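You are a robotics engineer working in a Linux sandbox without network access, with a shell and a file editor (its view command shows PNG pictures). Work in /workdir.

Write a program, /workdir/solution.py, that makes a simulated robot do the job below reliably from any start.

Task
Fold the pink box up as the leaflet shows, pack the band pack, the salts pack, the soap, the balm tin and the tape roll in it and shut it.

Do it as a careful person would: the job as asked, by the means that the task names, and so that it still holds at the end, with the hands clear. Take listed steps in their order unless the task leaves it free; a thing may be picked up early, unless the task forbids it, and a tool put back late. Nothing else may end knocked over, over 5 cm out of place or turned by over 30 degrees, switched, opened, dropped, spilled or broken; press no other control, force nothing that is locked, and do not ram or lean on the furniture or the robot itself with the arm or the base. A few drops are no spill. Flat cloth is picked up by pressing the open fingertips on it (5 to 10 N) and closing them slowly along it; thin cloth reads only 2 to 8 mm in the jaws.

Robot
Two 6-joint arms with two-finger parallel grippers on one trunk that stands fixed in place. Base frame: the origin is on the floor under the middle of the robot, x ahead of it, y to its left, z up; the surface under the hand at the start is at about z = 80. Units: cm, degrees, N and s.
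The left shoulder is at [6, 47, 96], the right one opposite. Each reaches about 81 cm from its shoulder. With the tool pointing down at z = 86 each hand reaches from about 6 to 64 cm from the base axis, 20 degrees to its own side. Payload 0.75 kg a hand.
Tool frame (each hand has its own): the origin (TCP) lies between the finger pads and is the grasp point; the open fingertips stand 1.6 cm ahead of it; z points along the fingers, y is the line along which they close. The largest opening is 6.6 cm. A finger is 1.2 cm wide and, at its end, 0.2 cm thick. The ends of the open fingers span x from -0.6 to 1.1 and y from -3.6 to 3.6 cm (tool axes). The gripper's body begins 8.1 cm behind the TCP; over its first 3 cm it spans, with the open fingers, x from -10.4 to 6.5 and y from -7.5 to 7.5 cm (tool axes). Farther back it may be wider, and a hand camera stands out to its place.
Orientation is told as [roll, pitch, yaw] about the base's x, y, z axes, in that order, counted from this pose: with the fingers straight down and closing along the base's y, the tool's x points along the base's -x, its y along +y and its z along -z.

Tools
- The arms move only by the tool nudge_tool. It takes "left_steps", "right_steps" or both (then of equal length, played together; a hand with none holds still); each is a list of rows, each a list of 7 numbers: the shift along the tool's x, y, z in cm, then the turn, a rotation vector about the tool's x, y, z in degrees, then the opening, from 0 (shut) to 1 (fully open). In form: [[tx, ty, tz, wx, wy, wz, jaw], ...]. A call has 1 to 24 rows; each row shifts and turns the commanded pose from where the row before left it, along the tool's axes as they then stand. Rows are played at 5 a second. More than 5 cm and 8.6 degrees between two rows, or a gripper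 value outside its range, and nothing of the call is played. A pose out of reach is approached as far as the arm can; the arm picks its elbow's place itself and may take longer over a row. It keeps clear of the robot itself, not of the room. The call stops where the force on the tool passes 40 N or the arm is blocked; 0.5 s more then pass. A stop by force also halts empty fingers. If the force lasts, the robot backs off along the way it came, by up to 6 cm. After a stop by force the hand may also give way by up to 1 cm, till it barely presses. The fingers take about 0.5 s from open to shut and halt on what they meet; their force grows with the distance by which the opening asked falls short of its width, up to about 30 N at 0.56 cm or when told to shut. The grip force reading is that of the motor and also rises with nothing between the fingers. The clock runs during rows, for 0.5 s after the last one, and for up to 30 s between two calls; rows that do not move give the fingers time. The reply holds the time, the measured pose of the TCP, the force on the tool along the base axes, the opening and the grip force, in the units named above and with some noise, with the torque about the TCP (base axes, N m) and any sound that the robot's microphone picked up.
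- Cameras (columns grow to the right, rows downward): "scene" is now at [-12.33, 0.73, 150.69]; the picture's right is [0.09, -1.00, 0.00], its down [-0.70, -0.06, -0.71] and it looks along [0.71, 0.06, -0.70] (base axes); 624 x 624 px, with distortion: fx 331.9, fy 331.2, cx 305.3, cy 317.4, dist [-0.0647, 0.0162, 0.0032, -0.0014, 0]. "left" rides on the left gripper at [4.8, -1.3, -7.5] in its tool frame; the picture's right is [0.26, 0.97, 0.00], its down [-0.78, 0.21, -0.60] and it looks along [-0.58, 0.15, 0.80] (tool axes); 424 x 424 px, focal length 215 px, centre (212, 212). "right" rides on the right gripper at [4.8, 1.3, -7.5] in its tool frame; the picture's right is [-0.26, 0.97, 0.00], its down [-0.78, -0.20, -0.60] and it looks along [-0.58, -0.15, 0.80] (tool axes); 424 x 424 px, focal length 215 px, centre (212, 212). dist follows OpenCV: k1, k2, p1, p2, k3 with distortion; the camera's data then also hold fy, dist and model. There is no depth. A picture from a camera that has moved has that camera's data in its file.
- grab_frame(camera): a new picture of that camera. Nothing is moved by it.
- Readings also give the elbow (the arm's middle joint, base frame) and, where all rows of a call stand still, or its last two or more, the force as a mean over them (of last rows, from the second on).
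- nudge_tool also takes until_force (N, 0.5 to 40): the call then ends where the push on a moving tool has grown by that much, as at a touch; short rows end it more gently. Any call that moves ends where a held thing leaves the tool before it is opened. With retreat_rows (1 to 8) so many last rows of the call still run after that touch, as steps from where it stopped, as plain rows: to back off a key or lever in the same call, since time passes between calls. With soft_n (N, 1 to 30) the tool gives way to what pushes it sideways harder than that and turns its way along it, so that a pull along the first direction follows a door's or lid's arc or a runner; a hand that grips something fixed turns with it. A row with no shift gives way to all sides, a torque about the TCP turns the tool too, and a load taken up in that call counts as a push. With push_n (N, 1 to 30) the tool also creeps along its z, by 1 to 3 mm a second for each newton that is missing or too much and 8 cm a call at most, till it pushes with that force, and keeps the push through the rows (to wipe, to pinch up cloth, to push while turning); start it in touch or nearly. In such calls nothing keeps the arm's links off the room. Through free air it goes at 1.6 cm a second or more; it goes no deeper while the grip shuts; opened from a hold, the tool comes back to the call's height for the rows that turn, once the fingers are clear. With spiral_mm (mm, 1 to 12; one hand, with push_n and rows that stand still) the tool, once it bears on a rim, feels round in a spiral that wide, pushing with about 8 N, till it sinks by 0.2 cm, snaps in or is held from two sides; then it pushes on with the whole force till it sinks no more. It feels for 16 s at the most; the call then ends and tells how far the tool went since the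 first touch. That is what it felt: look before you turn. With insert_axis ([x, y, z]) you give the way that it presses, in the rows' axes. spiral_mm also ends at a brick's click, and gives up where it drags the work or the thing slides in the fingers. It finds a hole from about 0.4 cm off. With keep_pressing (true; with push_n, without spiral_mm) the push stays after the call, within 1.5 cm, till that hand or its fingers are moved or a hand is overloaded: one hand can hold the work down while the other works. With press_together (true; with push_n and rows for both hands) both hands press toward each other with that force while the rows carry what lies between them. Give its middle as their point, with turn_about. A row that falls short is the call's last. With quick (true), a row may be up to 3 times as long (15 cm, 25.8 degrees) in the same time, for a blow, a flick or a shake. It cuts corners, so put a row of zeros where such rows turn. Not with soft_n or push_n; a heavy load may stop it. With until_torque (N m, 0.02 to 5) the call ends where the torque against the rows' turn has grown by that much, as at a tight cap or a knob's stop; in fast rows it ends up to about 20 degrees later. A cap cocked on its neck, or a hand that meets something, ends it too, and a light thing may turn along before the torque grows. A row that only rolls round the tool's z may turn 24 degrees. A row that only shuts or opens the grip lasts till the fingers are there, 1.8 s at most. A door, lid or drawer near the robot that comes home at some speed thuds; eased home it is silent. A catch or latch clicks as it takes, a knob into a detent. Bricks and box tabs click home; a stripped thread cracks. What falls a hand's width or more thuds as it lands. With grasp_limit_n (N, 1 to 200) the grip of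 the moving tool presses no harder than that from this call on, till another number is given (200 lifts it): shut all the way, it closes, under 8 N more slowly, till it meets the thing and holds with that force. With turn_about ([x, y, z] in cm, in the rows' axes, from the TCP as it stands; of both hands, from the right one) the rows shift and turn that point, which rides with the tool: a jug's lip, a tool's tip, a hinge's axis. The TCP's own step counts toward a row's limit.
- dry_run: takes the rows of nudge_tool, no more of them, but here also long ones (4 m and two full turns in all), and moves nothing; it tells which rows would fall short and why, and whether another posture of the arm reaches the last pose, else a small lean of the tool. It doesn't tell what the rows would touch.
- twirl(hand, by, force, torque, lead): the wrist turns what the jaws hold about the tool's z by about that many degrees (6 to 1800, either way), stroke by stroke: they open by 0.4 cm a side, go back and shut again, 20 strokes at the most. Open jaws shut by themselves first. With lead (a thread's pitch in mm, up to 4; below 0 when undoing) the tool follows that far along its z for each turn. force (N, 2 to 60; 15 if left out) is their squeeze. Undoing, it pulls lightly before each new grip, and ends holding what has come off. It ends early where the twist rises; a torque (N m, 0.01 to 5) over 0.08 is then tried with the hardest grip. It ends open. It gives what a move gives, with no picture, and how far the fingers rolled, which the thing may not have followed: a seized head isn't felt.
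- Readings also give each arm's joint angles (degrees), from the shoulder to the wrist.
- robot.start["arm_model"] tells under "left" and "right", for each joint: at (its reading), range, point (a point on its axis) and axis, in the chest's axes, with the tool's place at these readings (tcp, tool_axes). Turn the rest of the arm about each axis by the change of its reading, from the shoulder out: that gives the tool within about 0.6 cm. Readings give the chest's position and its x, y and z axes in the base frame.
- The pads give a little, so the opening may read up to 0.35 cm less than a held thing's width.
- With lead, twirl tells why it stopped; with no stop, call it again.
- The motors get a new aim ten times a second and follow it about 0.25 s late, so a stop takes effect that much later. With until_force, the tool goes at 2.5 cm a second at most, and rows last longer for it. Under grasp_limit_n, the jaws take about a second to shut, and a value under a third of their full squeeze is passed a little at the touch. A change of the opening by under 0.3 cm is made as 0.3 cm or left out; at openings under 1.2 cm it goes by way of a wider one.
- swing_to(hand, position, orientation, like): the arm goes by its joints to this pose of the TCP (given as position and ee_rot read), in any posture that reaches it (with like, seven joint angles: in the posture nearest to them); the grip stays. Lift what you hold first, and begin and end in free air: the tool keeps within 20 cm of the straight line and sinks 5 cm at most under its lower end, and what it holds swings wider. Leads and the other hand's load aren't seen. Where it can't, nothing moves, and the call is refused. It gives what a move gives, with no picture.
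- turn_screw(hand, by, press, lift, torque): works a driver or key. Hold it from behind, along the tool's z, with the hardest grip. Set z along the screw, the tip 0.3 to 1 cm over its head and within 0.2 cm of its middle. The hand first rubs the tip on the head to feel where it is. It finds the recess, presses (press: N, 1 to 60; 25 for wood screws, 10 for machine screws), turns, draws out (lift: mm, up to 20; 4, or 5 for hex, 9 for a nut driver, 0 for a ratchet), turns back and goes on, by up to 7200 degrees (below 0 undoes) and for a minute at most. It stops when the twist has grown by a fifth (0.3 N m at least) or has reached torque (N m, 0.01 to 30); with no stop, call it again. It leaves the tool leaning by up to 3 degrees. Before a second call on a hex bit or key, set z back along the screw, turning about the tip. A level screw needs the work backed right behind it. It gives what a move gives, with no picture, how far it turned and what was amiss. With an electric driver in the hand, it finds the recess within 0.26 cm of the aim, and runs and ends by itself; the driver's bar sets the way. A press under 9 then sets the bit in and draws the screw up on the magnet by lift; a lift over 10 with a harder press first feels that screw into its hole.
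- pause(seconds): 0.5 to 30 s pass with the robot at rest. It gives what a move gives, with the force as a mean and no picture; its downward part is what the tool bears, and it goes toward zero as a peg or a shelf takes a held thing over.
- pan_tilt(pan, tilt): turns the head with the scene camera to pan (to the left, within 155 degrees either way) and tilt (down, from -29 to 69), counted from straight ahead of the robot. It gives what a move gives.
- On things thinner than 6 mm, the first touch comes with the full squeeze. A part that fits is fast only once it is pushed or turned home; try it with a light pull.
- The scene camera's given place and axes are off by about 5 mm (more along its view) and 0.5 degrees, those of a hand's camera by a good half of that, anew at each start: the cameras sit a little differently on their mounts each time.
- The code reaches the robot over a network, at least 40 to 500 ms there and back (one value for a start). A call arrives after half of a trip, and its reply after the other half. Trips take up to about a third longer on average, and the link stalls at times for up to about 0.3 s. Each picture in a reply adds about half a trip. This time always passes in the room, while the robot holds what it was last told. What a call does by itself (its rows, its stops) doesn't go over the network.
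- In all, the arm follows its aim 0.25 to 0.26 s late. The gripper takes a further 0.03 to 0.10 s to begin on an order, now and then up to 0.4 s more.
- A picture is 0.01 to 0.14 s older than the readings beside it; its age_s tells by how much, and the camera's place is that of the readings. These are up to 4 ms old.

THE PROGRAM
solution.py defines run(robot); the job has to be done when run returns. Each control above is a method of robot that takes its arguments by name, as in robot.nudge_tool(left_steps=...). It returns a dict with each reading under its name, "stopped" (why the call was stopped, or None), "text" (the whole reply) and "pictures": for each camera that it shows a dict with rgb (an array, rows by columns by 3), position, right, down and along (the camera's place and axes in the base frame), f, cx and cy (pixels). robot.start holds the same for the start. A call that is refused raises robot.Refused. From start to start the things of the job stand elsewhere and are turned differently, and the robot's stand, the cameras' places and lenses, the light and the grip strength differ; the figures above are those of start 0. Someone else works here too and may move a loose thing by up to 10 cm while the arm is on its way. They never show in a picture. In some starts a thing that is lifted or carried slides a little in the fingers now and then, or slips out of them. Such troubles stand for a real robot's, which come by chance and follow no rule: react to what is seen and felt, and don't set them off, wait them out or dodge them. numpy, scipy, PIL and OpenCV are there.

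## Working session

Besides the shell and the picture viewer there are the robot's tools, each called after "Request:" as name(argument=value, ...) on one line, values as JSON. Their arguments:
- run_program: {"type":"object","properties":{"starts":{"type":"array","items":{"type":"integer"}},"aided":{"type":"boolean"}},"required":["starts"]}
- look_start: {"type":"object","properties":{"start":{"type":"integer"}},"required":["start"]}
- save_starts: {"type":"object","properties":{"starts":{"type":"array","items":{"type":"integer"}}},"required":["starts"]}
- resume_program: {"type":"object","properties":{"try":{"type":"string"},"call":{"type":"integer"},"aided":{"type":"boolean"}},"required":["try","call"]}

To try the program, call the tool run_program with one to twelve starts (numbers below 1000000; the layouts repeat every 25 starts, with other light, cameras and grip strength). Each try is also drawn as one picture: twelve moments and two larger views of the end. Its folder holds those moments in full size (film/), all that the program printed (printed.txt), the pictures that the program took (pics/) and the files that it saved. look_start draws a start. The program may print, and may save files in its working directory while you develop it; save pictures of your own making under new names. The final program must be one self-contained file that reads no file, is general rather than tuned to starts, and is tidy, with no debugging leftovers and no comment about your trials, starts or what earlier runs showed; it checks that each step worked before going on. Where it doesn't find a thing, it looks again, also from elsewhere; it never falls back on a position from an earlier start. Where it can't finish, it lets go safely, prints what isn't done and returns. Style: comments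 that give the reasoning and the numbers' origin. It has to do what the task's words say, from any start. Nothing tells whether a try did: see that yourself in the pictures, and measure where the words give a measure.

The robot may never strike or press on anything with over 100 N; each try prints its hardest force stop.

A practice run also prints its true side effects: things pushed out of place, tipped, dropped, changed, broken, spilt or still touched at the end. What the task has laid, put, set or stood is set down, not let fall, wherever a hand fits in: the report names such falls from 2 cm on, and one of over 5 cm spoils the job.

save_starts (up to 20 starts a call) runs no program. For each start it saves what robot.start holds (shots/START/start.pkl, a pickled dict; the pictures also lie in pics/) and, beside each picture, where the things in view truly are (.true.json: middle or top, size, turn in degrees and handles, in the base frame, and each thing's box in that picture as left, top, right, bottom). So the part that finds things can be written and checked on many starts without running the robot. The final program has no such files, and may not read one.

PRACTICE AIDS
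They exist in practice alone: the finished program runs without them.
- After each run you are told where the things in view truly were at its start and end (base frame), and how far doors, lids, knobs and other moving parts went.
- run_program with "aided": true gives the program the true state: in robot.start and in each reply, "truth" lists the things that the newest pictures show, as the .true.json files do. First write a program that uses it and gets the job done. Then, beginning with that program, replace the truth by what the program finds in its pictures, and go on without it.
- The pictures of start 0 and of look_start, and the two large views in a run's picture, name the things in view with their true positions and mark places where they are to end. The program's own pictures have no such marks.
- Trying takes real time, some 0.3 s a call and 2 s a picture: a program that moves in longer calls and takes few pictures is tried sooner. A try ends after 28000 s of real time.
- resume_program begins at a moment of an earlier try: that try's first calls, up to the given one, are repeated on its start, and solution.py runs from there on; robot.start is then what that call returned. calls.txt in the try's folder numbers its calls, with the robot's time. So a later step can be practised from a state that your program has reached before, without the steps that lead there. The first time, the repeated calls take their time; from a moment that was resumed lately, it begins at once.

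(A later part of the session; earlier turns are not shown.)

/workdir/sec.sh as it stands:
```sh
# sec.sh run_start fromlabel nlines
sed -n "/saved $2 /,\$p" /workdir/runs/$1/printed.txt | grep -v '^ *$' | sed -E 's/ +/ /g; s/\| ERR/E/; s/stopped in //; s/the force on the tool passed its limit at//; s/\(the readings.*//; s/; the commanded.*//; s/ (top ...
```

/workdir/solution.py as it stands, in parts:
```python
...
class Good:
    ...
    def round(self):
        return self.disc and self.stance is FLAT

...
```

```bash
cd /workdir && sh sec.sh 093_start208 wing- 110
```

```text
look 593 l s186/209 h72/78 box [47.2 21.5] -0.6 ([ 0.2 -0. ]) E
look 601 l s162/179 h73/79 box [40. 21.8] -0.5 ([ 0.2 -0. ]) E
 seen band pack [ 39.98 -19.24 80.23] -0 err [-0.3 -0. -0.1] w6.6/6.6 gf 0.0 F [-8 4 -3] [39.8, 21.8]
 seen salts pack [ 40.69 -11.79 80.26] -7 err [-0.3 -0. -0.1] w6.6/6.6 gf 0.0 F [-8 4 -3] [39.8, 21.8]
 seen soap [41.13 -4.32 80.21] -1 err [-0.3 -0. -0.1] w6.6/6.6 gf 0.0 F [-8 4 -3] [39.8, 21.8]
 seen balm tin [ 30.35 -14.99 80.23] 2 err [-0.3 -0. -0.1] w6.6/6.6 gf 0.0 F [-8 4 -3] [39.8, 21.8]
 seen tape roll [31.01 -6.45 80.28] 3 err [-0.3 -0. -0.1] w6.6/6.6 gf 0.0 F [-8 4 -3] [39.8, 21.8]
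 sync r
 found band pack [ 40.25 -19.66 80.12] -0 m0.06 side -180 lean 10 err [ 0.2 -0.2 -0.1] w6.4/6.6 gf 0.1 F [-1 -1 1] [39.8, 21.8] 
 around err [ 0.2 -0.2 -0. ] w5.8/5.8 gf 0.1 F [2 2 4] [39.8, 21.8] 
 gripped err [-0. 0.1 0.2] w3.9/0.0 gf 5.5 F [5 6 0] [39.8, 21.8] 
 down err [ 0.2 -0.1 -0.1] w3.9/0.0 gf 5.8 F [4 7 8] [39.8, 21.8]
 found band pack [35.59 7.15 79.81] 70 m0.10 side 70 lean 0 err [-0.3 0.2 -0.6] w6.6/6.6 gf 0.1 F [ 2 -2 4] [39.8, 21.8]
 around err [-0.2 -0.1 0.1] w5.9/5.8 gf 0.1 F [-1 2 -5] [39.8, 21.8]
 gripped err [ 0.1 0.2 -0.2] w4.0/0.0 gf 5.0 F [-8 10 0] [39.8, 21.8]
Trying to pack the goods: TEST DROP band pack at [ -4.3 -11.5 7.5].
 found band pack [33.92 9.62 79.76] 85 m0.12 side 87 lean 0 err [-0.4 0. -0.3] w6.6/6.6 gf 0.0 F [-7 11 -1] [39.8, 21.8]
 found band pack [33.88 9.63 79.79] 86 m0.10 side 85 lean 0 err [-0.2 0.2 -0.4] w6.6/6.6 gf 0.1 F [ 1 -2 4] [39.8, 21.8]
 around err [-0.1 0.1 -0.3] w5.7/5.8 gf 0.1 F [ 2 -2 4] [39.8, 21.8]
 gripped err [0. 0.1 0. ] w3.9/0.0 gf 7.5 F [ 8 -10 0] [39.8, 21.8]
look 650 l s220/244 h72/97 box [40.1 21.9] -0.6 ([0.3 0.1]) E
 down err [-0.1 0.1 0. ] w3.9/0.0 gf 7.3 F [ 0 -1 6] [39.8, 21.8]
 packed True [-4.31 2.92 0.07] err [ 0. 0.2 -0. ] w6.6/6.6 gf 0.0 F [-8 6 -2] [39.8, 21.8]
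 found salts pack [ 40.83 -12.28 80.28] -7 m0.03 side -187 lean 10 err [ 0.1 -0.3 -0.3] w6.6/6.6 gf 0.1 F [0 0 4] [39.8, 21.8] 
 around err [ 0. 0. -0.1] w5.7/5.8 gf 0.2 F [ 5 6 -5] [39.8, 21.8] 
 gripped err [-0.1 -0.3 0.1] w3.9/0.0 gf 8.4 F [2 2 0] [39.8, 21.8] 
 down err [0.1 0. 0.1] w3.9/0.0 gf 8.6 F [3 5 8] [39.8, 21.8]
 found salts pack [35.35 7.39 79.88] 70 m0.09 side 70 lean 0 err [-0. 0.2 -0.4] w6.6/6.6 gf 0.1 F [ 3 -3 4] [39.8, 21.8]
 around err [ 0.2 0. -0. ] w5.7/5.8 gf 0.0 F [-1 0 -6] [39.8, 21.8]
 gripped err [-0.3 -0. -0.4] w3.9/0.0 gf 8.9 F [-4 7 1] [39.8, 21.8]
look 684 l s215/238 h89/110 box [40. 21.8] -0.6 ([0.2 0. ]) E
 down err [ 0. 0.2 -0.2] w3.9/0.0 gf 8.2 F [ 3 -3 4] [39.8, 21.8]
 packed True [-5.91 -2.56 0.35] err [-0.1 -0.1 -0.2] w6.6/6.6 gf 0.0 F [-8 7 -2] [39.8, 21.8]
 found soap [40.74 -4.17 80.35] -2 m0.04 side 179 lean 20 err [-0.2 0.4 -1. ] w6.6/6.6 gf 0.1 F [-1 4 2] [39.8, 21.8]
 around err [ 0.1 -0.1 0.2] w5.5/5.4 gf 0.0 F [-1 2 -4] [39.8, 21.8]
 gripped err [-0. 0. -0.3] w3.5/0.0 gf 5.8 F [-8 15 1] [39.8, 21.8]
Trying to pack the goods: TEST DROP soap at [ 2.8 -10.1 7.5].
 found soap [42.49 10.84 80.19] -3 m0.04 side 177 lean 0 err [-0.1 0.3 -0.3] w6.5/6.6 gf 0.1 F [ 0 -1 3] [39.8, 21.8]
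 STOP 715 row 4 (left hand):  44 N 
 sync l
 found soap [42.51 10.83 80.19] -3 m0.04 side 177 lean 0 err [ 0.3 0.3 -0.5] w6.6/6.6 gf 0.1 F [ 2 -3 4] [40.1, 21.6]
 STOP 726 row 3 (left hand):  41 N 
 sync l
 found soap [42.5 10.78 80.22] -2 m0.03 side 177 lean 0 err [ 0.4 0.5 -0.8] w6.6/6.6 gf 0.1 F [ 3 -3 4] [40.2, 21.6]
 STOP 737 row 4 (left hand):  45 N 
 sync l
 found soap [42.47 10.77 80.26] -2 m0.04 side 178 lean 0 err [-0.7 -0.5 -1. ] w6.6/6.6 gf 0.0 F [ 3 -4 5] [40.6, 22.5]
 around err [0.2 0.2 0.5] w5.5/5.4 gf 0.2 F [-3 2 -6] [39.1, 27.5]
 gripped err [-1. -0.8 -1.1] w3.6/0.0 gf 5.0 F [-4 6 5] [39.1, 27.5]
look 755 l s256/286 h64/77 box [39.3 27.5] 0.2 ([ 0.2 -0. ]) E
 down err [-0.5 0.5 -0.7] w3.5/0.0 gf 9.3 F [ 1 -2 19] [39.1, 27.5]
 packed True [5.14 2.65 0.07] err [-0.7 -0.2 -1.4] w6.6/6.6 gf 0.1 F [ 3 -1 5] [39.3, 27.2]
 found balm tin [ 30.01 -14.84 80.29] 1 m0.02 side 111 lean 25 err [-0.9 0.3 -2. ] w6.6/6.6 gf 0.1 F [ 2 -4 3] [39.3, 27.2]
 around err [-0.2 0.1 0.2] w6.3/6.2 gf 0.0 F [ 9 -22 -2] [39.3, 27.2]
 gripped err [ 0.2 0.4 -0.8] w4.3/0.0 gf 7.9 F [0 1 9] [39.3, 27.2]
look 773 l s216/244 h72/94 box [39.5 27.2] -0.1 ([ 0.2 -0. ]) E
 down err [-0.2 0. -0.3] w4.3/0.0 gf 7.7 F [ 2 -1 8] [39.3, 27.2]
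 packed True [ 0.88 -2.92 0.29] err [-0.1 0.3 -0.1] w6.6/6.6 gf 0.1 F [ 8 -8 -1] [39.3, 26.7]
 found tape roll [30.65 -6.39 80.49] 3 m0.06 side 115 lean 5 err [-0.4 0.2 -1.3] w6.6/6.6 gf 0.1 F [ 1 -2 3] [39.3, 26.7]
 around err [-0. 0.1 -0. ] w6.6/6.4 gf 0.0 F [ 5 -10 -2] [39.3, 26.7]
 gripped err [0. 0. 0.1] w4.6/0.0 gf 9.0 F [ 9 -22 0] [39.3, 26.7]
look 790 l s261/286 h67/71 box [39.5 26.7] 0.3 ([0.2 0. ]) E
 down err [-0.1 -0.1 0.2] w4.6/0.0 gf 8.1 F [ 2 0 12] [39.3, 26.7]
 packed True [ 6.36 -2.79 0.39] err [-0. 0.1 -0.2] w6.6/6.6 gf 0.2 F [-5 4 1] [39.3, 26.7]
 check False [0, 1, 2] 0.37 err [-0.2 -0.2 -0. ] w6.6/6.6 gf 0.1 F [10 -6 0] [39.3, 26.7]
 check False [0, 1, 2] 0.04 err [-0.2 -0.2 -0. ] w6.6/6.6 gf 0.1 F [10 -6 0] [39.3, 26.7]
 check True [0, 1, 2] 0.09 err [-0.2 -0.2 -0. ] w6.6/6.6 gf 0.1 F [10 -6 0] [39.3, 26.7]
 check True [0, 1, 2] 0.02 err [-0.2 -0.2 -0. ] w6.6/6.6 gf 0.1 F [10 -6 0] [39.3, 26.7]
 check True [0, 1, 2] 0.06 err [-0.2 -0.2 -0. ] w6.6/6.6 gf 0.1 F [10 -6 0] [39.3, 26.7]
 found band pack [34.72 26.13 80.15] -5 m0.04 side 176 lean 0 err [-0.2 0. -0.1] w6.6/6.6 gf 0.0 F [2 0 4] [39.3, 26.7]
 STOP 804 row 4 (left hand):  40 N 
 sync l
 found band pack [35.24 25.72 80.14] -4 m0.05 side 175 lean 0 err [ 0. 0. -0.1] w6.6/6.6 gf 0.1 F [ 2 -2 5] [39.7, 26.3]
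 STOP 815 row 4 (left hand):  45 N 
 sync l
 found band pack [35.61 25.43 80.08] -4 m0.06 side 176 lean 0 err [-0.1 0.1 -0. ] w6.6/6.6 gf 0.1 F [ 2 -2 4] [40.1, 26.0]
 STOP 825 row 4 (left hand):  46 N 
 sync l
 found band pack [35.84 25.16 80.16] -4 m0.05 side 176 lean 0 err [ 0. -0. 0.1] w6.6/6.6 gf 0.1 F [ 2 -1 4] [40.4, 25.7]
 STOP 834 row 4 (left hand):  44 N 
 sync l
 found band pack [36.2 24.78 80.13] -4 m0.05 side 176 lean 0 err [ 0.1 0.1 -0.1] w6.5/6.6 gf 0.0 F [ 1 -3 5] [40.7, 25.4]
 found band pack [36.47 24.49 80.13] -4 m0.05 side 176 lean 0 err [ 0.2 0.1 -0. ] w6.6/6.6 gf 0.0 F [ 2 -2 4] [41.0, 25.1]
 STOP 850 row 4 (left hand):  45 N 
 sync l
 found band pack [36.79 24.23 80.17] -4 m0.05 side 176 lean 0 err [0.1 0.1 0.1] w6.6/6.6 gf 0.1 F [ 1 -2 5] [41.4, 24.8]
 found band pack [36.91 24.08 80.15] -3 m0.04 side 176 lean 0 err [0. 0.1 0.1] w6.6/6.6 gf 0.1 F [ 2 -2 4] [41.5, 24.6]
Trying to pack the goods: the band pack could not be packed.
 sync r
look 878 l s162/189 h106/126 box [42. 24.4] 1.3 ([ 0.2 -0. ]) E
look 886 l s169/189 h56/75 box [40.4 22.8] 1.8 ([ 0.3 -0. ]) E
 found band pack [35.67 22.3 80.16] -3 m0.06 side 177 lean 0 err [ 0. 0. -0.] w6.6/6.6 gf 0.1 F [ 3 -2 5] [40.1, 22.8]
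 found band pack [35.98 22.04 80.15] -2 m0.04 side 177 lean 0 err [ 0.3 0.1 -0.2] w6.6/6.6 gf 0.1 F [ 2 -3 5] [40.5, 22.5]
 found band pack [36.26 21.83 80.13] -2 m0.05 side 178 lean 0 err [ 0. -0.1 -0. ] w6.6/6.6 gf 0.1 F [ 3 -1 4] [40.7, 22.2]
 found band pack [36.33 21.71 80.1 ] -2 m0.06 side 178 lean 0 err [ 0. -0. -0.] w6.6/6.6 gf 0.0 F [ 2 -1 4] [40.8, 22.1]
 found band pack [36.55 21.54 80.1 ] -1 m0.05 side 178 lean 0 err [ 0. -0.1 -0.2] w6.6/6.6 gf 0.1 F [ 3 -1 3] [41.0, 21.9]
 found band pack [36.82 21.31 80.13] -0 m0.05 side 179 lean 0 err [ 0.1 -0.1 -0. ] w6.6/6.6 gf 0.0 F [ 1 -2 4] [41.3, 21.6]
 found band pack [36.93 21.2 80.12] -0 m0.05 side 180 lean 0 err [ 0. 0. -0.2] w6.6/6.6 gf 0.0 F [ 2 -1 3] [41.5, 21.5]
 found band pack [37.16 20.97 80.15] 0 m0.05 side 180 lean 0 err [ 0.1 0. -0.2] w6.6/6.6 gf 0.1 F [ 1 -2 4] [41.7, 21.2]
Trying to pack the goods: the band pack could not be packed.
 found band pack [37.34 20.75 80.19] 0 m0.04 side 180 lean 0 err [-0. 0.1 -0.1] w6.6/6.6 gf 0.0 F [ 3 -1 5] [41.9, 21.0]
 found band pack [37.58 20.49 80.17] 1 m0.04 side 180 lean 0 err [ 0. 0.1 -0.2] w6.6/6.6 gf 0.0 F [ 3 -3 5] [42.2, 20.7]
 found band pack [37.9 20.29 80.15] 1 m0.05 side 181 lean 0 err [ 0.1 0.3 -0.2] w6.6/6.6 gf 0.0 F [ 2 -3 3] [42.5, 20.4]
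 found band pack [38.01 20.15 80.18] 2 m0.04 side 181 lean 0 err [-0.1 0.2 -0.2] w6.6/6.6 gf 0.0 F [ 2 -2 4] [42.7, 20.2]
 found band pack [38.21 20.01 80.16] 3 m0.04 side 182 lean 0 err [ 0. 0. -0.1] w6.6/6.6 gf 0.0 F [ 2 -1 4] [42.9, 20.0]
 found band pack [38.39 19.79 80.16] 3 m0.06 side 183 lean 0 err [ 0.1 0.1 -0. ] w6.6/6.6 gf 0.1 F [ 2 -2 3] [43.1, 19.8]
 found band pack [38.58 19.58 80.22] 3 m0.03 side 183 lean 0 err [ 0. 0.1 -0.3] w6.6/6.6 gf 0.1 F [ 0 -2 4] [43.3, 19.5]
 found band pack [38.8 19.41 80.21] 3 m0.05 side 183 lean 0 err [-0.1 -0.1 -0.2] w6.6/6.6 gf 0.1 F [ 2 -1 4] [43.5, 19.4]
Trying to pack the goods: the band pack could not be packed.
```

```bash
cd /workdir && cat > pk.sh <<'E'
# pk.sh run pattern n : packing log, terse
sed -n "/$2/,\$p" /workdir/runs/$1*/printed.txt | grep -v '^ *$' | grep -v -E '^ *(sync|seen)' | sed -E 's/ +/ /g; s/\| ERR/E/; s/stopped in //; s/the force on the tool passed its limit at//; s/\(the readings.*//; s/; the commanded.*//; s/ (back|front)E[-+]=[-0-9]+//g; s/^( (found|check|packed).*) err .* F \[[^]]*\]/\1/; s/ F \[[^]]*\]//' | cut -c1-130 | head -$3
E
sh pk.sh 093_start201 'TEST DROP' 60; echo; echo ======; sh pk.sh 093_start224 'TEST DROP' 50
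```

```text
Trying to pack the goods: TEST DROP salts pack at [ -5.3 -17. 7.5].
 found salts pack [35.46 4.06 80.4 ] -70 m0.05 side 111 lean 0 [40.6, 22.3] top=92 inner=87
 around err [-0.2 -0.2 0.1] w5.7/5.8 gf 0.1 [40.6, 22.3] top=92 inner=87
 gripped err [0.6 0.3 0.2] w3.9/0.0 gf 7.8 [40.6, 22.3] top=92 inner=87
look 650 l s201/227 h95/116 box [40.5 22.3] 0.8 ([-0.1 -0. ]) E top=-7 inner=8
 down err [-0. -0. -0.1] w3.9/0.0 gf 8.0 [40.6, 22.3] inner=87 top=92
 packed True [-5.65 -2.65 0.28] [40.6, 22.3] top=92 inner=87
 found soap [28.32 0.43 80.5 ] -88 m0.05 side 94 lean 0 [40.6, 22.3] top=92 inner=87
 around err [ 0.1 -0.1 0. ] w5.4/5.4 gf 0.1 [40.6, 22.3] top=92 inner=87
 gripped err [ 0. 0.1 -0.6] w3.5/0.0 gf 6.9 [40.6, 22.3] top=92 inner=87
look 669 l s242/280 h43/63 box [40.5 22.3] 0.8 ([-0.1 -0. ]) E top=-7 inner=8
 down err [-0.1 0.4 -0.3] w3.5/0.0 gf 6.9 [40.6, 22.3] inner=87 top=92
 packed True [4.25 3.18 0.21] [40.6, 22.3] top=92 inner=87
 found balm tin [39.93 -9.76 80.31] -0 m0.02 side 121 lean 25 [40.6, 22.3] top=92 inner=87
 around err [0.1 0.1 0. ] w6.2/6.2 gf 0.0 [40.6, 22.3] top=92
 gripped err [-0.2 0.1 -0.1] w4.3/0.0 gf 5.5 [40.6, 22.3] top=92
look 688 l s200/233 h70/81 box [40.5 22.3] 0.8 ([-0.1 -0. ]) E top=-7 inner=8
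 down err [ 0.2 0.5 -0.2] w4.3/0.0 gf 4.7 [40.6, 22.3] inner=87 top=92
 packed True [ 0.86 -2.19 0.29] [40.6, 22.3] top=92 inner=87
 found tape roll [31.35 -9.53 80.67] -1 m0.08 side 114 lean 15 [40.6, 22.3] top=92 inner=87
 around err [ 0.1 -0. 0. ] w6.6/6.4 gf 0.0 [40.6, 22.3] top=92 inner=87
 gripped err [-0.2 -0. 0.2] w4.6/0.0 gf 9.4 [40.6, 22.3] top=92 inner=87
Trying to pack the goods: TEST DROP tape roll at [ 0.7 -13.1 7.5].
 found tape roll [47.19 10.99 80.14] -10 m0.08 side 139 lean 0 [0] 
 found tape roll [47.21 10.26 80.19] -6 m0.05 side 139 lean 0 [40.7, 27.8] top=93 inner=86
 around err [ 0. 0.1 -0. ] w6.6/6.4 gf 0.0 [40.7, 27.8] top=93 inner=86
 gripped err [0.2 0. 0.4] w4.5/0.0 gf 8.1 [40.7, 27.8] top=93 inner=86
look 729 l s253/283 h37/57 box [40.6 27.8] 1.8 ([-0.1 -0. ]) E top=-8 inner=8
 down err [ 0.3 -0. 0.8] w4.4/0.0 gf 5.8 [40.7, 27.8] inner=86 top=93
 packed True [ 7.07 -2.84 0.97] [40.8, 27.5] top=93 inner=86
 check False [0, 1, 2] 0.24 [40.8, 27.5] top=93 inner=86
 check False [0, 1, 2] 0.04 [40.8, 27.5] top=93 inner=86
 check False [0, 1, 2] 0.04 [40.8, 27.5] top=93 inner=86
 check False [0, 1, 2] 0.03 [40.8, 27.5] top=93 inner=86
 check False [0, 1, 2] 0.17 [40.8, 27.5] top=93 inner=86
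 found band pack [36.85 26.12 80.15] 1 m0.04 side 181 lean 0 [40.8, 27.5] top=93 inner=86
 STOP 744 row 4 (left hand):  48 N 
 found band pack [37.24 25.8 80.17] 2 m0.04 side 181 lean 0 [41.2, 27.2] top=93 inner=86
 found band pack [37.43 25.64 80.16] 2 m0.04 side 182 lean 0 [41.5, 27.0] top=93 inner=86
 STOP 762 row 4 (left hand):  45 N 
 found band pack [37.68 25.48 80.13] 2 m0.05 side 182 lean 0 [41.7, 26.8] top=93 inner=86
 found band pack [37.85 25.35 80.08] 2 m0.05 side 182 lean 0 [41.9, 26.7] top=93 inner=86
 STOP 777 row 4 (left hand):  44 N 
 found band pack [38.2 25.14 80.12] 1 m0.05 side 182 lean 0 [42.2, 26.4] top=93 inner=86
 found band pack [38.5 24.85 80.11] 0 m0.05 side 181 lean 0 [42.6, 26.1] top=93 inner=86
 found band pack [38.87 24.61 80.13] -1 m0.05 side 180 lean 0 [43.0, 25.7] top=93 inner=86
Trying to pack the goods: the band pack could not be packed.
look 813 l s129/177 h90/117 box [43.2 26.3] 1.8 ([-0.1 0.9]) E top=-8 inner=9
look 821 l s154/177 h72/79 box [40.2 21.4] 0.9 ([-0.1 0. ]) E top=-8 inner=9
 found band pack [36.04 21.64 80.25] -1 m0.22 side 179 lean 0 EDGE [40.3, 21.4] top=93 inner=86
 found band pack [36.22 20.7 80.08] -2 m0.06 side 179 lean 0 [40.3, 21.4] top=93 inner=86
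 found band pack [36.18 20.64 80.09] -2 m0.05 side 178 lean 0 [40.3, 21.4] top=93 inner=86
 found band pack [36.48 20.32 80.09] -2 m0.05 side 178 lean 0 [40.6, 21.1] top=93 inner=86
 found band pack [36.73 20.05 80.06] -2 m0.06 side 178 lean 0 [41.0, 20.8] top=93 inner=86
 found band pack [36.9 20.04 80.06] -1 m0.05 side 178 lean 0 [41.2, 20.6] top=93 inner=86
 found band pack [37.09 19.89 80.04] -1 m0.06 side 179 lean 0 [41.4, 20.3] top=93 inner=86
 found band pack [37.21 19.77 80.08] -1 m0.05 side 179 lean 0 [41.6, 20.1] top=93 inner=86
Trying to pack the goods: the band pack could not be packed.
 found band pack [37.45 19.62 80.07] -1 m0.05 side 179 lean 0 [41.9, 19.8] top=93 inner=86
 found band pack [37.61 19.5 80.06] -1 m0.05 side 179 lean 0 [42.1, 19.6] top=93 inner=86

======
Trying to pack the goods: TEST DROP band pack at [-4.3 -1.4 7.5].
 found band pack [36.68 20.72 80.07] -20 m0.06 side 169 lean 0 [41.0, 22.5] top=92
 around err [-0.1 0.2 -0.1] w5.8/5.8 gf 0.1 [41.0, 22.5] inner=87 top=92
 gripped err [ 0. 0.2 -0.3] w3.9/0.0 gf 6.9 [41.0, 22.5] inner=87 top=92
look 620 l s219/240 h60/84 box [41. 22.] -1.4 ([-0. -0.5]) E top=-7 inner=8
 down err [-0. 0.1 -0.1] w3.9/0.0 gf 5.9 [41.0, 22.5] inner=87 top=92
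 packed True [-4.21 3.04 0.09] [41.0, 22.5] top=92 inner=87
 found salts pack [ 40.99 -10.09 80.27] 85 m0.03 side 91 lean 30 [41.0, 22.5] top=92 inner=87
 around err [ 0. 0.2 -0.3] w5.7/5.8 gf 0.1 [41.0, 22.5] top=92
 gripped err [-0.3 -0.1 -0.3] w3.9/0.0 gf 8.3 [41.0, 22.5] top=92
look 638 l s190/252 h85/101 box [41. 22.] -1.5 ([ 0. -0.5]) E top=-7 inner=7
 down err [ 0.3 0.5 -0.2] w3.9/0.0 gf 8.2 [41.0, 22.5] inner=87 top=92
 packed True [-5.33 -2.34 0.13] [41.0, 22.4] top=92 inner=87
 found soap [ 33.67 -10.14 80.34] -89 m0.03 side 95 lean 15 [41.0, 22.4] top=92 inner=87
 around err [0.1 0. 0.1] w5.4/5.4 gf 0.1 [41.0, 22.4] top=92
 gripped err [-0.6 -0.1 -0.7] w3.6/0.0 gf 5.0 [41.0, 22.4] top=92
look 659 l s252/278 h67/93 box [41. 21.9] -1.3 ([ 0. -0.5]) E top=-7 inner=8
 down err [-0.5 -0.1 -0.5] w3.6/0.0 gf 5.3 [41.0, 22.4] inner=87 top=92
 packed True [3.59 2.86 0.07] [41.0, 22.4] top=92 inner=87
 found balm tin [ 45.06 -19.29 80.3 ] -3 m0.02 side -146 lean 0 [41.0, 22.4] 
 around err [ 0.1 -0.1 -0.1] w6.3/6.2 gf 0.2 [41.0, 22.4] 
 gripped err [-0.2 0.1 0.2] w4.3/0.0 gf 8.5 [41.0, 22.4] 
 down err [ 0.1 -0. 0. ] w4.3/0.0 gf 9.3 [41.0, 22.4] top=92 inner=87
 found balm tin [35.98 1.13 80.19] -1 m0.03 side 124 lean 0 [41.0, 22.4] top=92 inner=87
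 around err [-0. 0.1 -0.1] w6.3/6.2 gf 0.0 [41.0, 22.4] top=92
 gripped err [ 0. 0.1 -0.2] w3.6/0.0 gf 0.1 [41.0, 22.4] top=92
 found balm tin [40.43 6.45 80.12] -0 m0.08 side 123 lean 0 [41.0, 22.4] top=92
 found balm tin [40.49 6.56 80.2 ] 2 m0.03 side 130 lean 0 [41.0, 22.4] top=92
 around err [ 0.1 0.1 -0.2] w6.3/6.2 gf 0.1 [41.0, 22.4] inner=87 top=92
 gripped err [-0.1 -0.2 -0.1] w4.3/0.0 gf 5.1 [41.0, 22.4] inner=87 top=92
Trying to pack the goods: TEST DROP balm tin at [ 0.4 -7.9 7.5].
 found balm tin [40.96 9.31 80.23] 0 m0.08 side 132 lean 0 [41.0, 22.4] top=92
 around err [ 0. 0.1 -0.2] w6.3/6.2 gf 0.1 [41.0, 22.7] inner=87 top=92
 gripped err [-0.3 0.1 -0. ] w4.3/0.0 gf 7.2 [41.0, 22.8] inner=87 top=92
look 726 l s247/277 h49/54 box [41.1 22.3] -0.5 ([ 0.1 -0.5]) E top=-7 inner=8
 down err [ 0. -0.1 0.2] w4.3/0.0 gf 8.0 [41.0, 22.8] inner=87 top=92
 packed True [ 1.14 -2.93 0.22] [41.0, 22.8] top=92 inner=87
 found tape roll [ 36.5 -19.23 80.41] 27 m0.07 side -139 lean 0 [41.0, 22.8]
 around err [ 0. -0.1 -0. ] w6.6/6.4 gf 0.1 [41.0, 22.8]
 gripped err [ 0. -0. 0.1] w4.6/0.0 gf 8.8 [41.0, 22.8]
 down err [0.1 0. 0.1] w4.6/0.0 gf 9.0 [41.0, 22.8] top=92 inner=87
 found tape roll [36.04 1.12 80.01] 12 m0.11 side 124 lean 0 [41.0, 22.8] top=92 inner=87
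 around err [ 0.1 0.1 -0.2] w6.6/6.4 gf 0.1 [41.0, 22.8] top=92
 gripped err [-0. 0.1 0.3] w4.5/0.0 gf 8.3 [41.0, 22.8] top=92
look 759 l s262/289 h58/67 box [41. 22.3] -0.6 ([ 0. -0.5]) E top=-7 inner=8
 down err [ 0. -0.1 0.3] w4.5/0.0 gf 6.7 [41.0, 22.8] inner=87 top=92
 packed True [ 6.45 -2.85 0.45] [41.0, 22.8] top=92 inner=87
 check True [0, 1, 2] 0.07 [41.0, 22.8] top=92 inner=87
 check False [0, 1, 2] 0.08 [41.0, 22.8] top=92 inner=87
 check True [0, 1, 2] 0.10 [41.0, 22.8] top=92 inner=87
```

```bash
cd /workdir && sh pk.sh 093_start219 'TEST DROP' 45; echo; echo ======; sh pk.sh 093_start211 'TEST DROP' 40; echo =====;  sh pk.sh 093_start302 'TEST DROP' 25
```

```text
Trying to pack the goods: TEST DROP band pack at [ 0.2 -12.5 7.5].
 found band pack [40.49 9.88 79.84] -44 m0.10 side 145 lean 0 [39.7, 21.7] top=94 inner=86
 around err [-0.1 0.1 0. ] w5.8/5.8 gf 0.1 [39.6, 22.8] inner=86 top=94
 gripped err [-0.1 0.1 -0.4] w3.9/0.0 gf 7.7 [39.6, 22.8] inner=86 top=94
look 598 l s214/237 h66/93 box [40.3 23.2] 0.0 ([0.7 0.4]) E top=-9 inner=9
 down err [-0.2 0.2 -0.4] w3.9/0.0 gf 7.6 [39.6, 22.8] inner=86 top=94
 packed True [-4.18 3.05 0.1 ] [39.6, 22.8] top=94 inner=86
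 found salts pack [36.79 -3.86 80.28] 86 m0.03 side 93 lean 10 [39.6, 22.8] top=94 inner=86
 around err [-0.2 -0.1 -0.1] w5.7/5.8 gf 0.0 [39.6, 22.8] top=94 inner=86
 gripped err [ 0.2 0.2 -0.1] w3.9/0.0 gf 8.0 [39.6, 22.8] top=94 inner=86
look 617 l s202/230 h78/87 box [40.3 23.2] -0.1 ([0.7 0.4]) E top=-9 inner=9
 down err [ 0.1 0.3 -0. ] w3.9/0.0 gf 8.0 [39.6, 22.8] inner=86 top=94
 packed True [-5.36 -2.49 0.21] [39.6, 22.7] top=94 inner=86
 found soap [29.44 -3.98 80.27] -87 m0.03 side 94 lean 0 [39.6, 22.7] top=94 inner=86
 around err [-0.2 0.2 -0.5] w5.5/5.4 gf 0.0 [39.6, 22.7] top=94 inner=86
 gripped err [ 0.5 -0.3 0.8] w3.6/0.0 gf 4.8 [39.6, 22.7] top=94 inner=86
Trying to pack the goods: TEST DROP soap at [ 0.2 -5.2 7.5].
 found soap [41.02 17.98 80.21] 1 m0.05 side 184 lean 0 [39.6, 22.7] top=94 inner=86
 STOP 652 row 1 (left hand):  40 N 
 found soap [41.06 18.24 80.16] 1 m0.07 side 181 lean 0 [39.6, 23.1] top=95 inner=84
 around err [-0.1 0.1 -0.1] w5.4/5.4 gf 0.1 [39.6, 23.5] inner=84 top=95
 gripped err [-0.3 0. -0.2] w4.5/0.0 gf 7.2 [39.5, 23.8] inner=85 top=95
 found soap [41.05 18.81 80.08] 1 m0.07 side 181 lean 0 [39.5, 23.8] top=95 inner=85
 around err [-0.3 -0. -0.1] w5.4/5.4 gf 0.1 [39.4, 24.1] inner=85 top=95
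 gripped err [-0.1 -0. 0.1] w4.5/0.0 gf 7.2 [39.4, 24.3] inner=86 top=95
 found soap [41.09 19.33 80.09] 1 m0.08 side 181 lean 0 [39.4, 24.3] top=95 inner=86
 around err [-0.1 0.3 -0.1] w5.4/5.4 gf 0.3 [39.4, 24.7] inner=86 top=95
 gripped err [-0.1 0.2 -0. ] w4.5/0.0 gf 8.4 [39.4, 25.0] inner=86 top=95
 found soap [41.07 20.07 80.06] 1 m0.08 side 181 lean 0 [39.4, 25.0] top=95 inner=86
 around err [ 0.1 -0.2 0.1] w5.4/5.4 gf 0.0 [39.4, 25.5] inner=86 top=95
 gripped err [-0.1 0.2 0.1] w4.5/0.0 gf 7.4 [39.3, 25.7] inner=86 top=95
 found soap [41.03 20.82 80.1 ] 2 m0.08 side 181 lean 0 [39.3, 25.7] top=95 inner=86
 around err [-0.1 -0.2 -0.1] w5.4/5.4 gf 0.0 [39.2, 26.1] inner=86 top=95
 gripped err [-0.2 0.2 -0. ] w4.5/0.0 gf 7.4 [39.1, 26.6] inner=86 top=95
 found soap [40.85 21.62 80.11] 2 m0.07 side 182 lean 0 [39.1, 26.6] top=95 inner=86
 around err [ 0. 0.1 -0.1] w5.4/5.4 gf 0.2 [39.1, 27.0] inner=86 top=95
 gripped err [-0.1 -0.1 -0. ] w4.5/0.0 gf 7.9 [39.0, 27.0] inner=86 top=95
 found soap [40.77 22.07 80.13] 2 m0.07 side 182 lean 0 [39.0, 27.1] top=95 inner=86
 around err [-0. -0.1 0.2] w5.4/5.4 gf 0.1 [39.0, 27.4] inner=86 top=95
 gripped err [-0.2 0.2 -0.4] w4.5/0.0 gf 7.0 [38.9, 27.8] inner=86 top=95
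Trying to pack the goods: the soap could not be packed.
 found soap [40.81 23.05 79.96] 2 m0.10 side 182 lean 0 [38.9, 27.9] top=95 inner=86
 around err [ 0. -0. 0.] w5.4/5.4 gf 0.0 [38.9, 28.3] inner=86 top=95
 gripped err [-0.2 0.1 -0.2] w4.5/0.0 gf 8.0 [38.8, 28.6] inner=86 top=95
 found soap [40.7 23.68 80.12] 3 m0.08 side 182 lean 0 [38.9, 28.6] top=95 inner=86

======
Trying to pack the goods: TEST DROP balm tin at [-0.8 -8.2 7.5].
Trying to pack the goods: the balm tin could not be packed.
Trying to pack the goods: the balm tin is out of reach.
Trying to pack the goods: the balm tin is out of reach.
Trying to pack the goods: the balm tin is out of reach.
Trying to pack the goods: the balm tin is out of reach.
Trying to pack the goods: the balm tin is out of reach.
FAILED packed
snap ([40.9, 22.8, 80.1], 1.0, 0) side-=91 top=94 wing-=94 side+=90 wing+=102
=====
Trying to pack the goods: TEST DROP band pack at [ -1.6 -11.2 7.5].
 found band pack [40.2 10.63 80.81] -71 m0.26 side 223 lean 0 [40.8, 22.4] top=92
 found band pack [40.19 10.65 80.84] -72 m0.28 side 223 lean 0 [40.8, 22.4] top=92 inner=87
 found band pack [40.22 10.68 80.78] -72 m0.27 side 223 lean 0 [40.8, 22.4] top=92 inner=87
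 found band pack [40.2 10.63 80.84] -72 m0.27 side 223 lean 0 [40.8, 22.4] top=92 inner=87
Trying to pack the goods: the band pack could not be packed.
 found band pack [40.2 10.67 80.84] -71 m0.26 side 223 lean 0 [40.8, 22.4] top=92 inner=87
 found band pack [40.2 10.65 80.84] -72 m0.27 side 223 lean 0 [40.8, 22.4] top=92 inner=87
 found band pack [40.21 10.68 80.8 ] -72 m0.26 side 223 lean 0 [40.8, 22.4] top=92 inner=87
 found band pack [40.2 10.69 80.78] -72 m0.25 side 223 lean 0 [40.8, 22.4] top=92 inner=87
Trying to pack the goods: the band pack could not be packed.
 found band pack [40.18 10.66 80.78] -72 m0.27 side 223 lean 0 [40.8, 22.4] top=92 inner=87
 found band pack [40.19 10.66 80.8 ] -71 m0.26 side 223 lean 0 [40.8, 22.4] top=92 inner=87
 found band pack [40.21 10.67 80.83] -72 m0.26 side 223 lean 0 [40.8, 22.4] top=92 inner=87
 found band pack [40.19 10.68 80.8 ] -72 m0.26 side 223 lean 0 [40.8, 22.4] top=92 inner=87
Trying to pack the goods: the band pack could not be packed.
 found band pack [40.21 10.63 80.83] -71 m0.26 side 223 lean 0 [40.8, 22.4] top=92 inner=87
 found band pack [40.14 10.68 80.81] -71 m0.25 side 223 lean 0 [40.8, 22.4] top=92 inner=87
 found band pack [40.2 10.68 80.82] -72 m0.26 side 223 lean 0 [40.8, 22.4] top=92 inner=87
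 found band pack [40.22 10.66 80.83] -71 m0.26 side 223 lean 0 [40.8, 22.4] top=92 inner=87
Trying to pack the goods: the band pack could not be packed.
 found band pack [40.2 10.66 80.84] -72 m0.25 side 223 lean 0 [40.8, 22.4] top=92 inner=87
 found band pack [40.18 10.68 80.79] -72 m0.28 side 223 lean 0 [40.8, 22.4] top=92 inner=87
 found band pack [40.22 10.65 80.82] -72 m0.28 side 223 lean 0 [40.8, 22.4] top=92 inner=87
 found band pack [39.74 11.43 79.8 ] 24 m0.32 side 108 lean 0 EDGE [40.8, 22.4] top=92 inner=87
```

View /workdir/runs/093_start211/sheet.png

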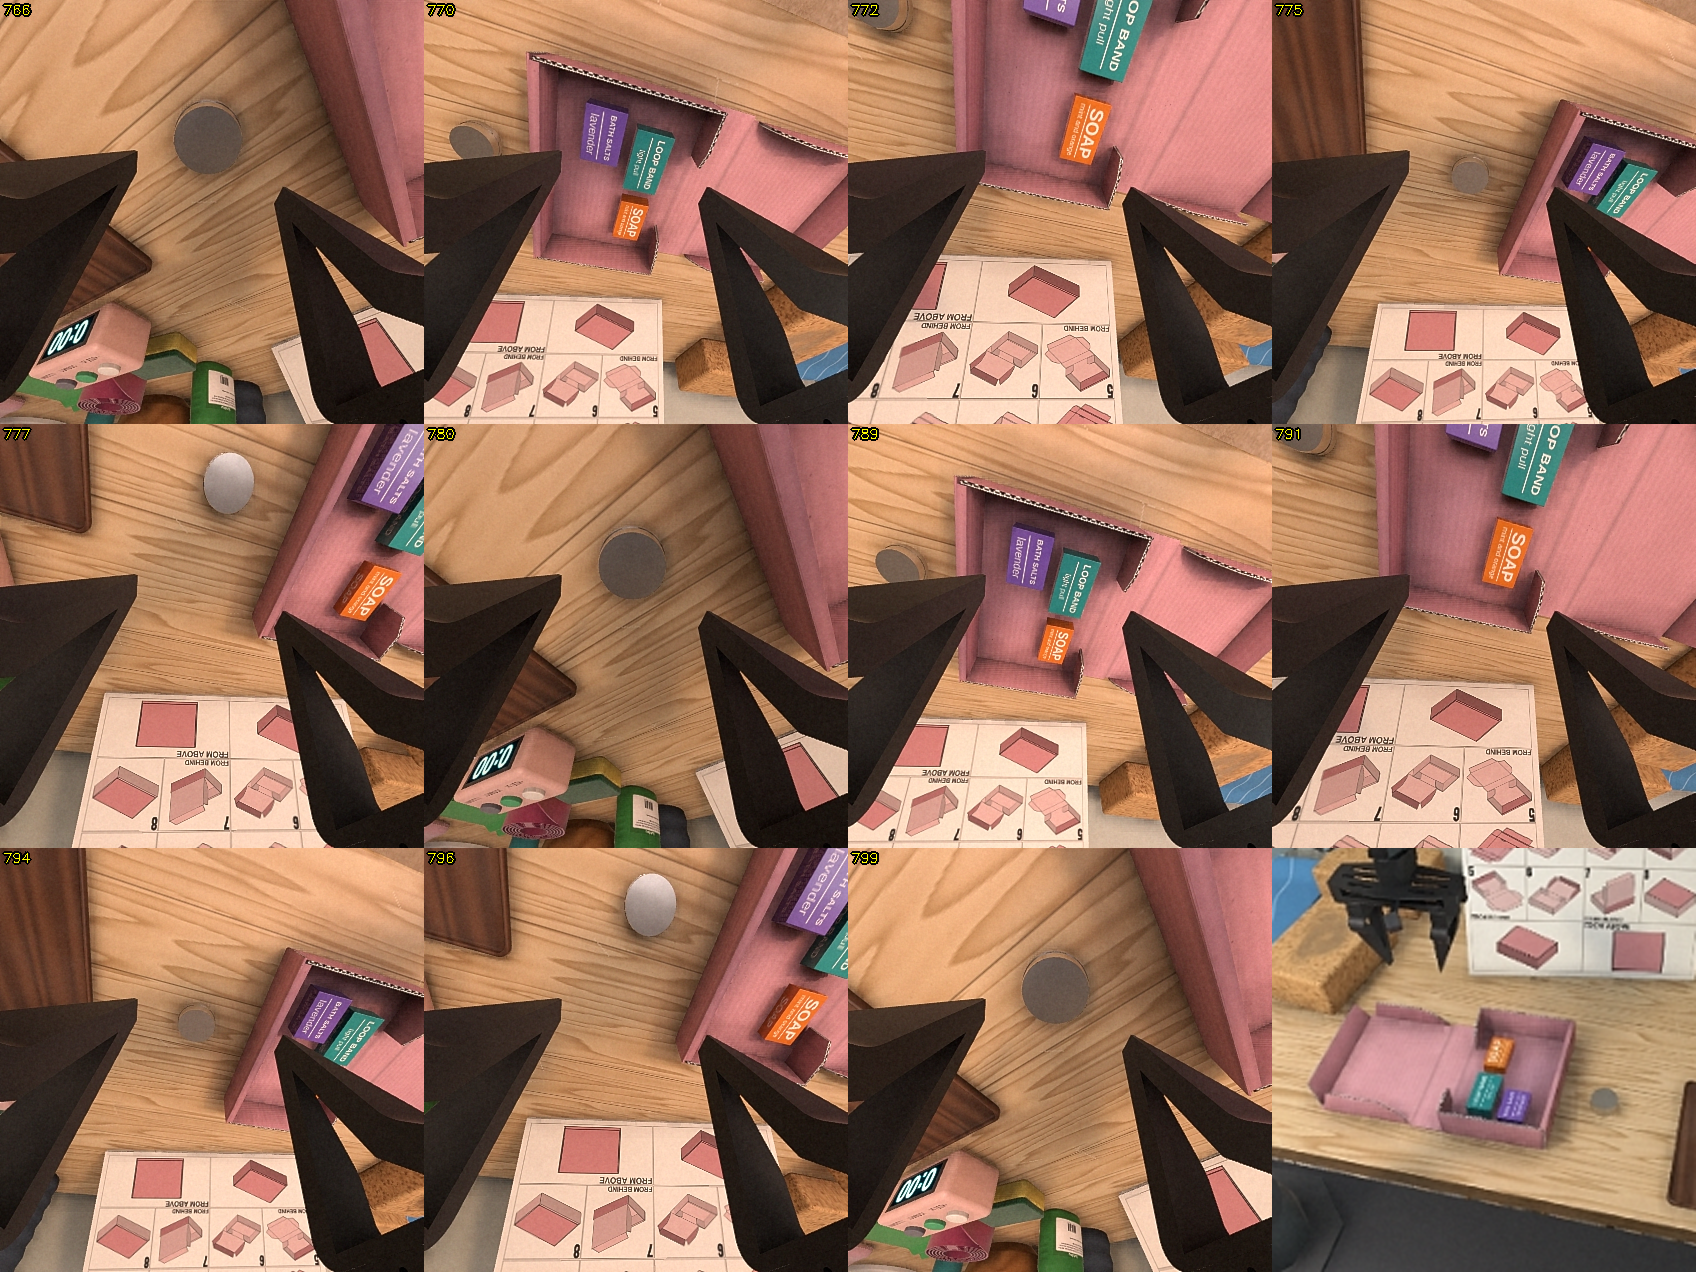

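```bash
cd /workdir && ls runs/093_start211/ runs/093_start211/film | head -60; ls runs/093_start211/pics | tail -130 | grep png | tr '\n' ' '; tail -90 runs/093_start211/calls.txt | cut -c1-60 | head -50; cat dev.py mont.py
```

```text
runs/093_start211/:
calls.txt
film
film.png
log.pkl
moves.pkl
pics
printed.txt
sheet.png
solution.py
state_be+.pkl
state_be-.pkl
state_ears+.pkl
state_ears-.pkl
state_flap.pkl
state_front.pkl
state_inner.pkl
state_roll.pkl
state_side+.pkl
state_side-.pkl
state_wing+.pkl
state_wing-.pkl

runs/093_start211/film:
00_0s.png
01_222s.png
02_596s.png
03_823s.png
04_998s.png
05_1192s.png
06_1274s.png
07_1346s.png
08_1525s.png
09_1617s.png
10_1739s.png
11_1771s.png
636_scene.png 637_left.png 644_left.png 646_left.png 655_scene.png 656_left.png 663_left.png 669_right.png 685_left.png 700_scene.png 702_left.png 704_left.png 707_left.png 709_left.png 712_left.png 714_scene.png 716_left.png 718_left.png 721_left.png 723_left.png 726_left.png 728_scene.png 730_left.png 732_left.png 735_left.png 737_left.png 740_left.png 742_scene.png 744_left.png 746_left.png 749_left.png 751_left.png 754_left.png 756_scene.png 758_left.png 760_left.png 763_left.png 765_left.png 768_left.png 770_scene.png 772_left.png 774_left.png 777_left.png 779_left.png 782_left.png 784_scene.png 786_left.png 788_left.png 791_left.png 793_left.png 796_left.png 798_scene.png 800_left.png 802_left.png 805_left.png 807_left.png 810_left.png 817_scene.png 819_left.png 821_left.png 824_left.png 826_left.png 829_left.png 831_scene.png 849_scene.png 730 1622.8 s grab_frame
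731 1624.9 s nudge_tool
732 1627.9 s nudge_tool
733 1628.4 s grab_frame
734 1630.5 s nudge_tool
735 1631.0 s grab_frame
736 1632.5 s nudge_tool
737 1635.6 s nudge_tool
738 1636.1 s grab_frame
739 1639.7 s nudge_tool
740 1640.2 s grab_frame
741 1642.3 s nudge_tool
742 1642.9 s grab_frame
743 1645.0 s nudge_tool
744 1645.5 s grab_frame
745 1647.6 s nudge_tool
746 1650.6 s nudge_tool
747 1651.2 s grab_frame
748 1653.2 s nudge_tool
749 1653.8 s grab_frame
750 1655.3 s nudge_tool
751 1658.4 s nudge_tool
752 1658.9 s grab_frame
753 1662.4 s nudge_tool
754 1662.9 s grab_frame
755 1665.1 s nudge_tool
756 1665.7 s grab_frame
757 1667.8 s nudge_tool
758 1668.4 s grab_frame
759 1670.5 s nudge_tool
760 1673.5 s nudge_tool
761 1674.1 s grab_frame
762 1676.1 s nudge_tool
763 1676.7 s grab_frame
764 1678.2 s nudge_tool
765 1681.2 s nudge_tool
766 1681.7 s grab_frame
767 1685.2 s nudge_tool
768 1685.8 s grab_frame
769 1687.9 s nudge_tool
770 1688.4 s grab_frame
771 1690.5 s nudge_tool
772 1691.0 s grab_frame
773 1693.1 s nudge_tool
774 1696.2 s nudge_tool
775 1696.7 s grab_frame
776 1698.8 s nudge_tool
777 1699.4 s grab_frame
778 1700.9 s nudge_tool
779 1704.0 s nudge_tool
# offline helpers
import glob,pickle,json,sys
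exec(compile(''.join(open(f).read() for f in sorted(glob.glob('/workdir/src/[0-5]*.py'))),'/workdir/solution.py','exec'))
exec(open('/workdir/src/dbg.py').read())
def truth(i):
    t={}
    for c in ('scene','left','right'):
        t.update({d['name']:d for d in json.load(open(f'/workdir/shots/{i}/pics/000_{c}.true.json'))['things']})
    return t
class Fake:
    def __init__(s,start): s.start=start
def tile(ims,n,path='/workdir/v/a.png'):
    H=max(i.shape[0] for i in ims);W=max(i.shape[1] for i in ims)
    ims=[np.pad(i,((0,H-i.shape[0]),(0,W-i.shape[1]),(0,0))) for i in ims]
    while len(ims)%n: ims.append(ims[0]*0)
    cv2.imwrite(path,np.vstack([np.hstack(ims[i:i+n]) for i in range(0,len(ims),n)]))
import sys, cv2, numpy as np
out=sys.argv[1]; n=int(sys.argv[2]); sz=int(sys.argv[3]); fs=sys.argv[4:]
ims=[]
for f in fs:
    im=cv2.imread(f)
    h,w=im.shape[:2]
    im=cv2.resize(im,(sz,int(sz*h/w)),interpolation=cv2.INTER_CUBIC if sz>w else cv2.INTER_AREA)
    cv2.putText(im,f.split('/')[-1][:-4],(3,14),cv2.FONT_HERSHEY_SIMPLEX,.5,(0,255,255),1)
    ims.append(im)
H=max(i.shape[0] for i in ims)
ims=[np.pad(i,((0,H-i.shape[0]),(0,0),(0,0))) for i in ims]
while len(ims)%n: ims.append(ims[0]*0)
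cv2.imwrite(out,np.vstack([np.hstack(ims[i:i+n]) for i in range(0,len(ims),n)]))
```

```bash
cd /workdir && cat t_bare.py | head -30; python3 - <<'E'
import cv2,numpy as np
for f,pts in (('712_left',[(207,140),(100,60),(380,80),(60,215),(120,265)]),('709_left',[(227,58),(150,100),(340,170)]),('707_left',[(198,173),(150,100)])):
    im=cv2.imread('/workdir/runs/093_start211/pics/%s.png'%f)[...,::-1].astype(np.float32)
    b=cv2.GaussianBlur(im,(0,0),2); h=cv2.cvtColor(b,cv2.COLOR_RGB2HSV)
    print(f,[ (h[y,x].round(2).tolist()) for x,y in pts], np.median(h[...,1]), np.percentile(h[...,2],90))
E
```

```text
exec(open('dev.py').read())
from multiprocessing import Pool
import os
def load(f):
    j=json.load(open(f[:-4]+'.json')); j['rgb']=cv2.imread(f)[...,::-1].copy(); v=View(j); v.arm=True; return v
def g(f):
    v=load(f); b=Good('t',(4.4,4.4,1.9),None,(0,0))
    return (f[5:],b.p.round(1),round(b.misfit,2)) if b.find(v) and b.misfit<0.25 else None
F=[f for r in sys.argv[1:] for f in sorted(glob.glob('runs/%s/pics/*t.png'%r)) if int(os.path.basename(f).split('_')[0])>560]
print(len(F))
for r in Pool(8).map(g,F):
    if r: print(*r)
712_left [[21.260000228881836, 0.25999999046325684, 89.29000091552734], [26.549999237060547, 0.5099999904632568, 197.22999572753906], [357.2799987792969, 0.38999998569488525, 149.0800018310547], [22.149999618530273, 0.49000000953674316, 36.15999984741211], [19.959999084472656, 0.6000000238418579, 77.80999755859375]] 0.47273988 205.22348
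709_left [[16.729999542236328, 0.1599999964237213, 165.9199981689453], [27.0, 0.4699999988079071, 206.2100067138672], [2.700000047683716, 0.4399999976158142, 143.3300018310547]] 0.44478375 237.33139
707_left [[23.059999465942383, 0.3100000023841858, 129.44000244140625], [27.15999984741211, 0.46000000834465027, 232.02000427246094]] 0.44854343 241.65172
```

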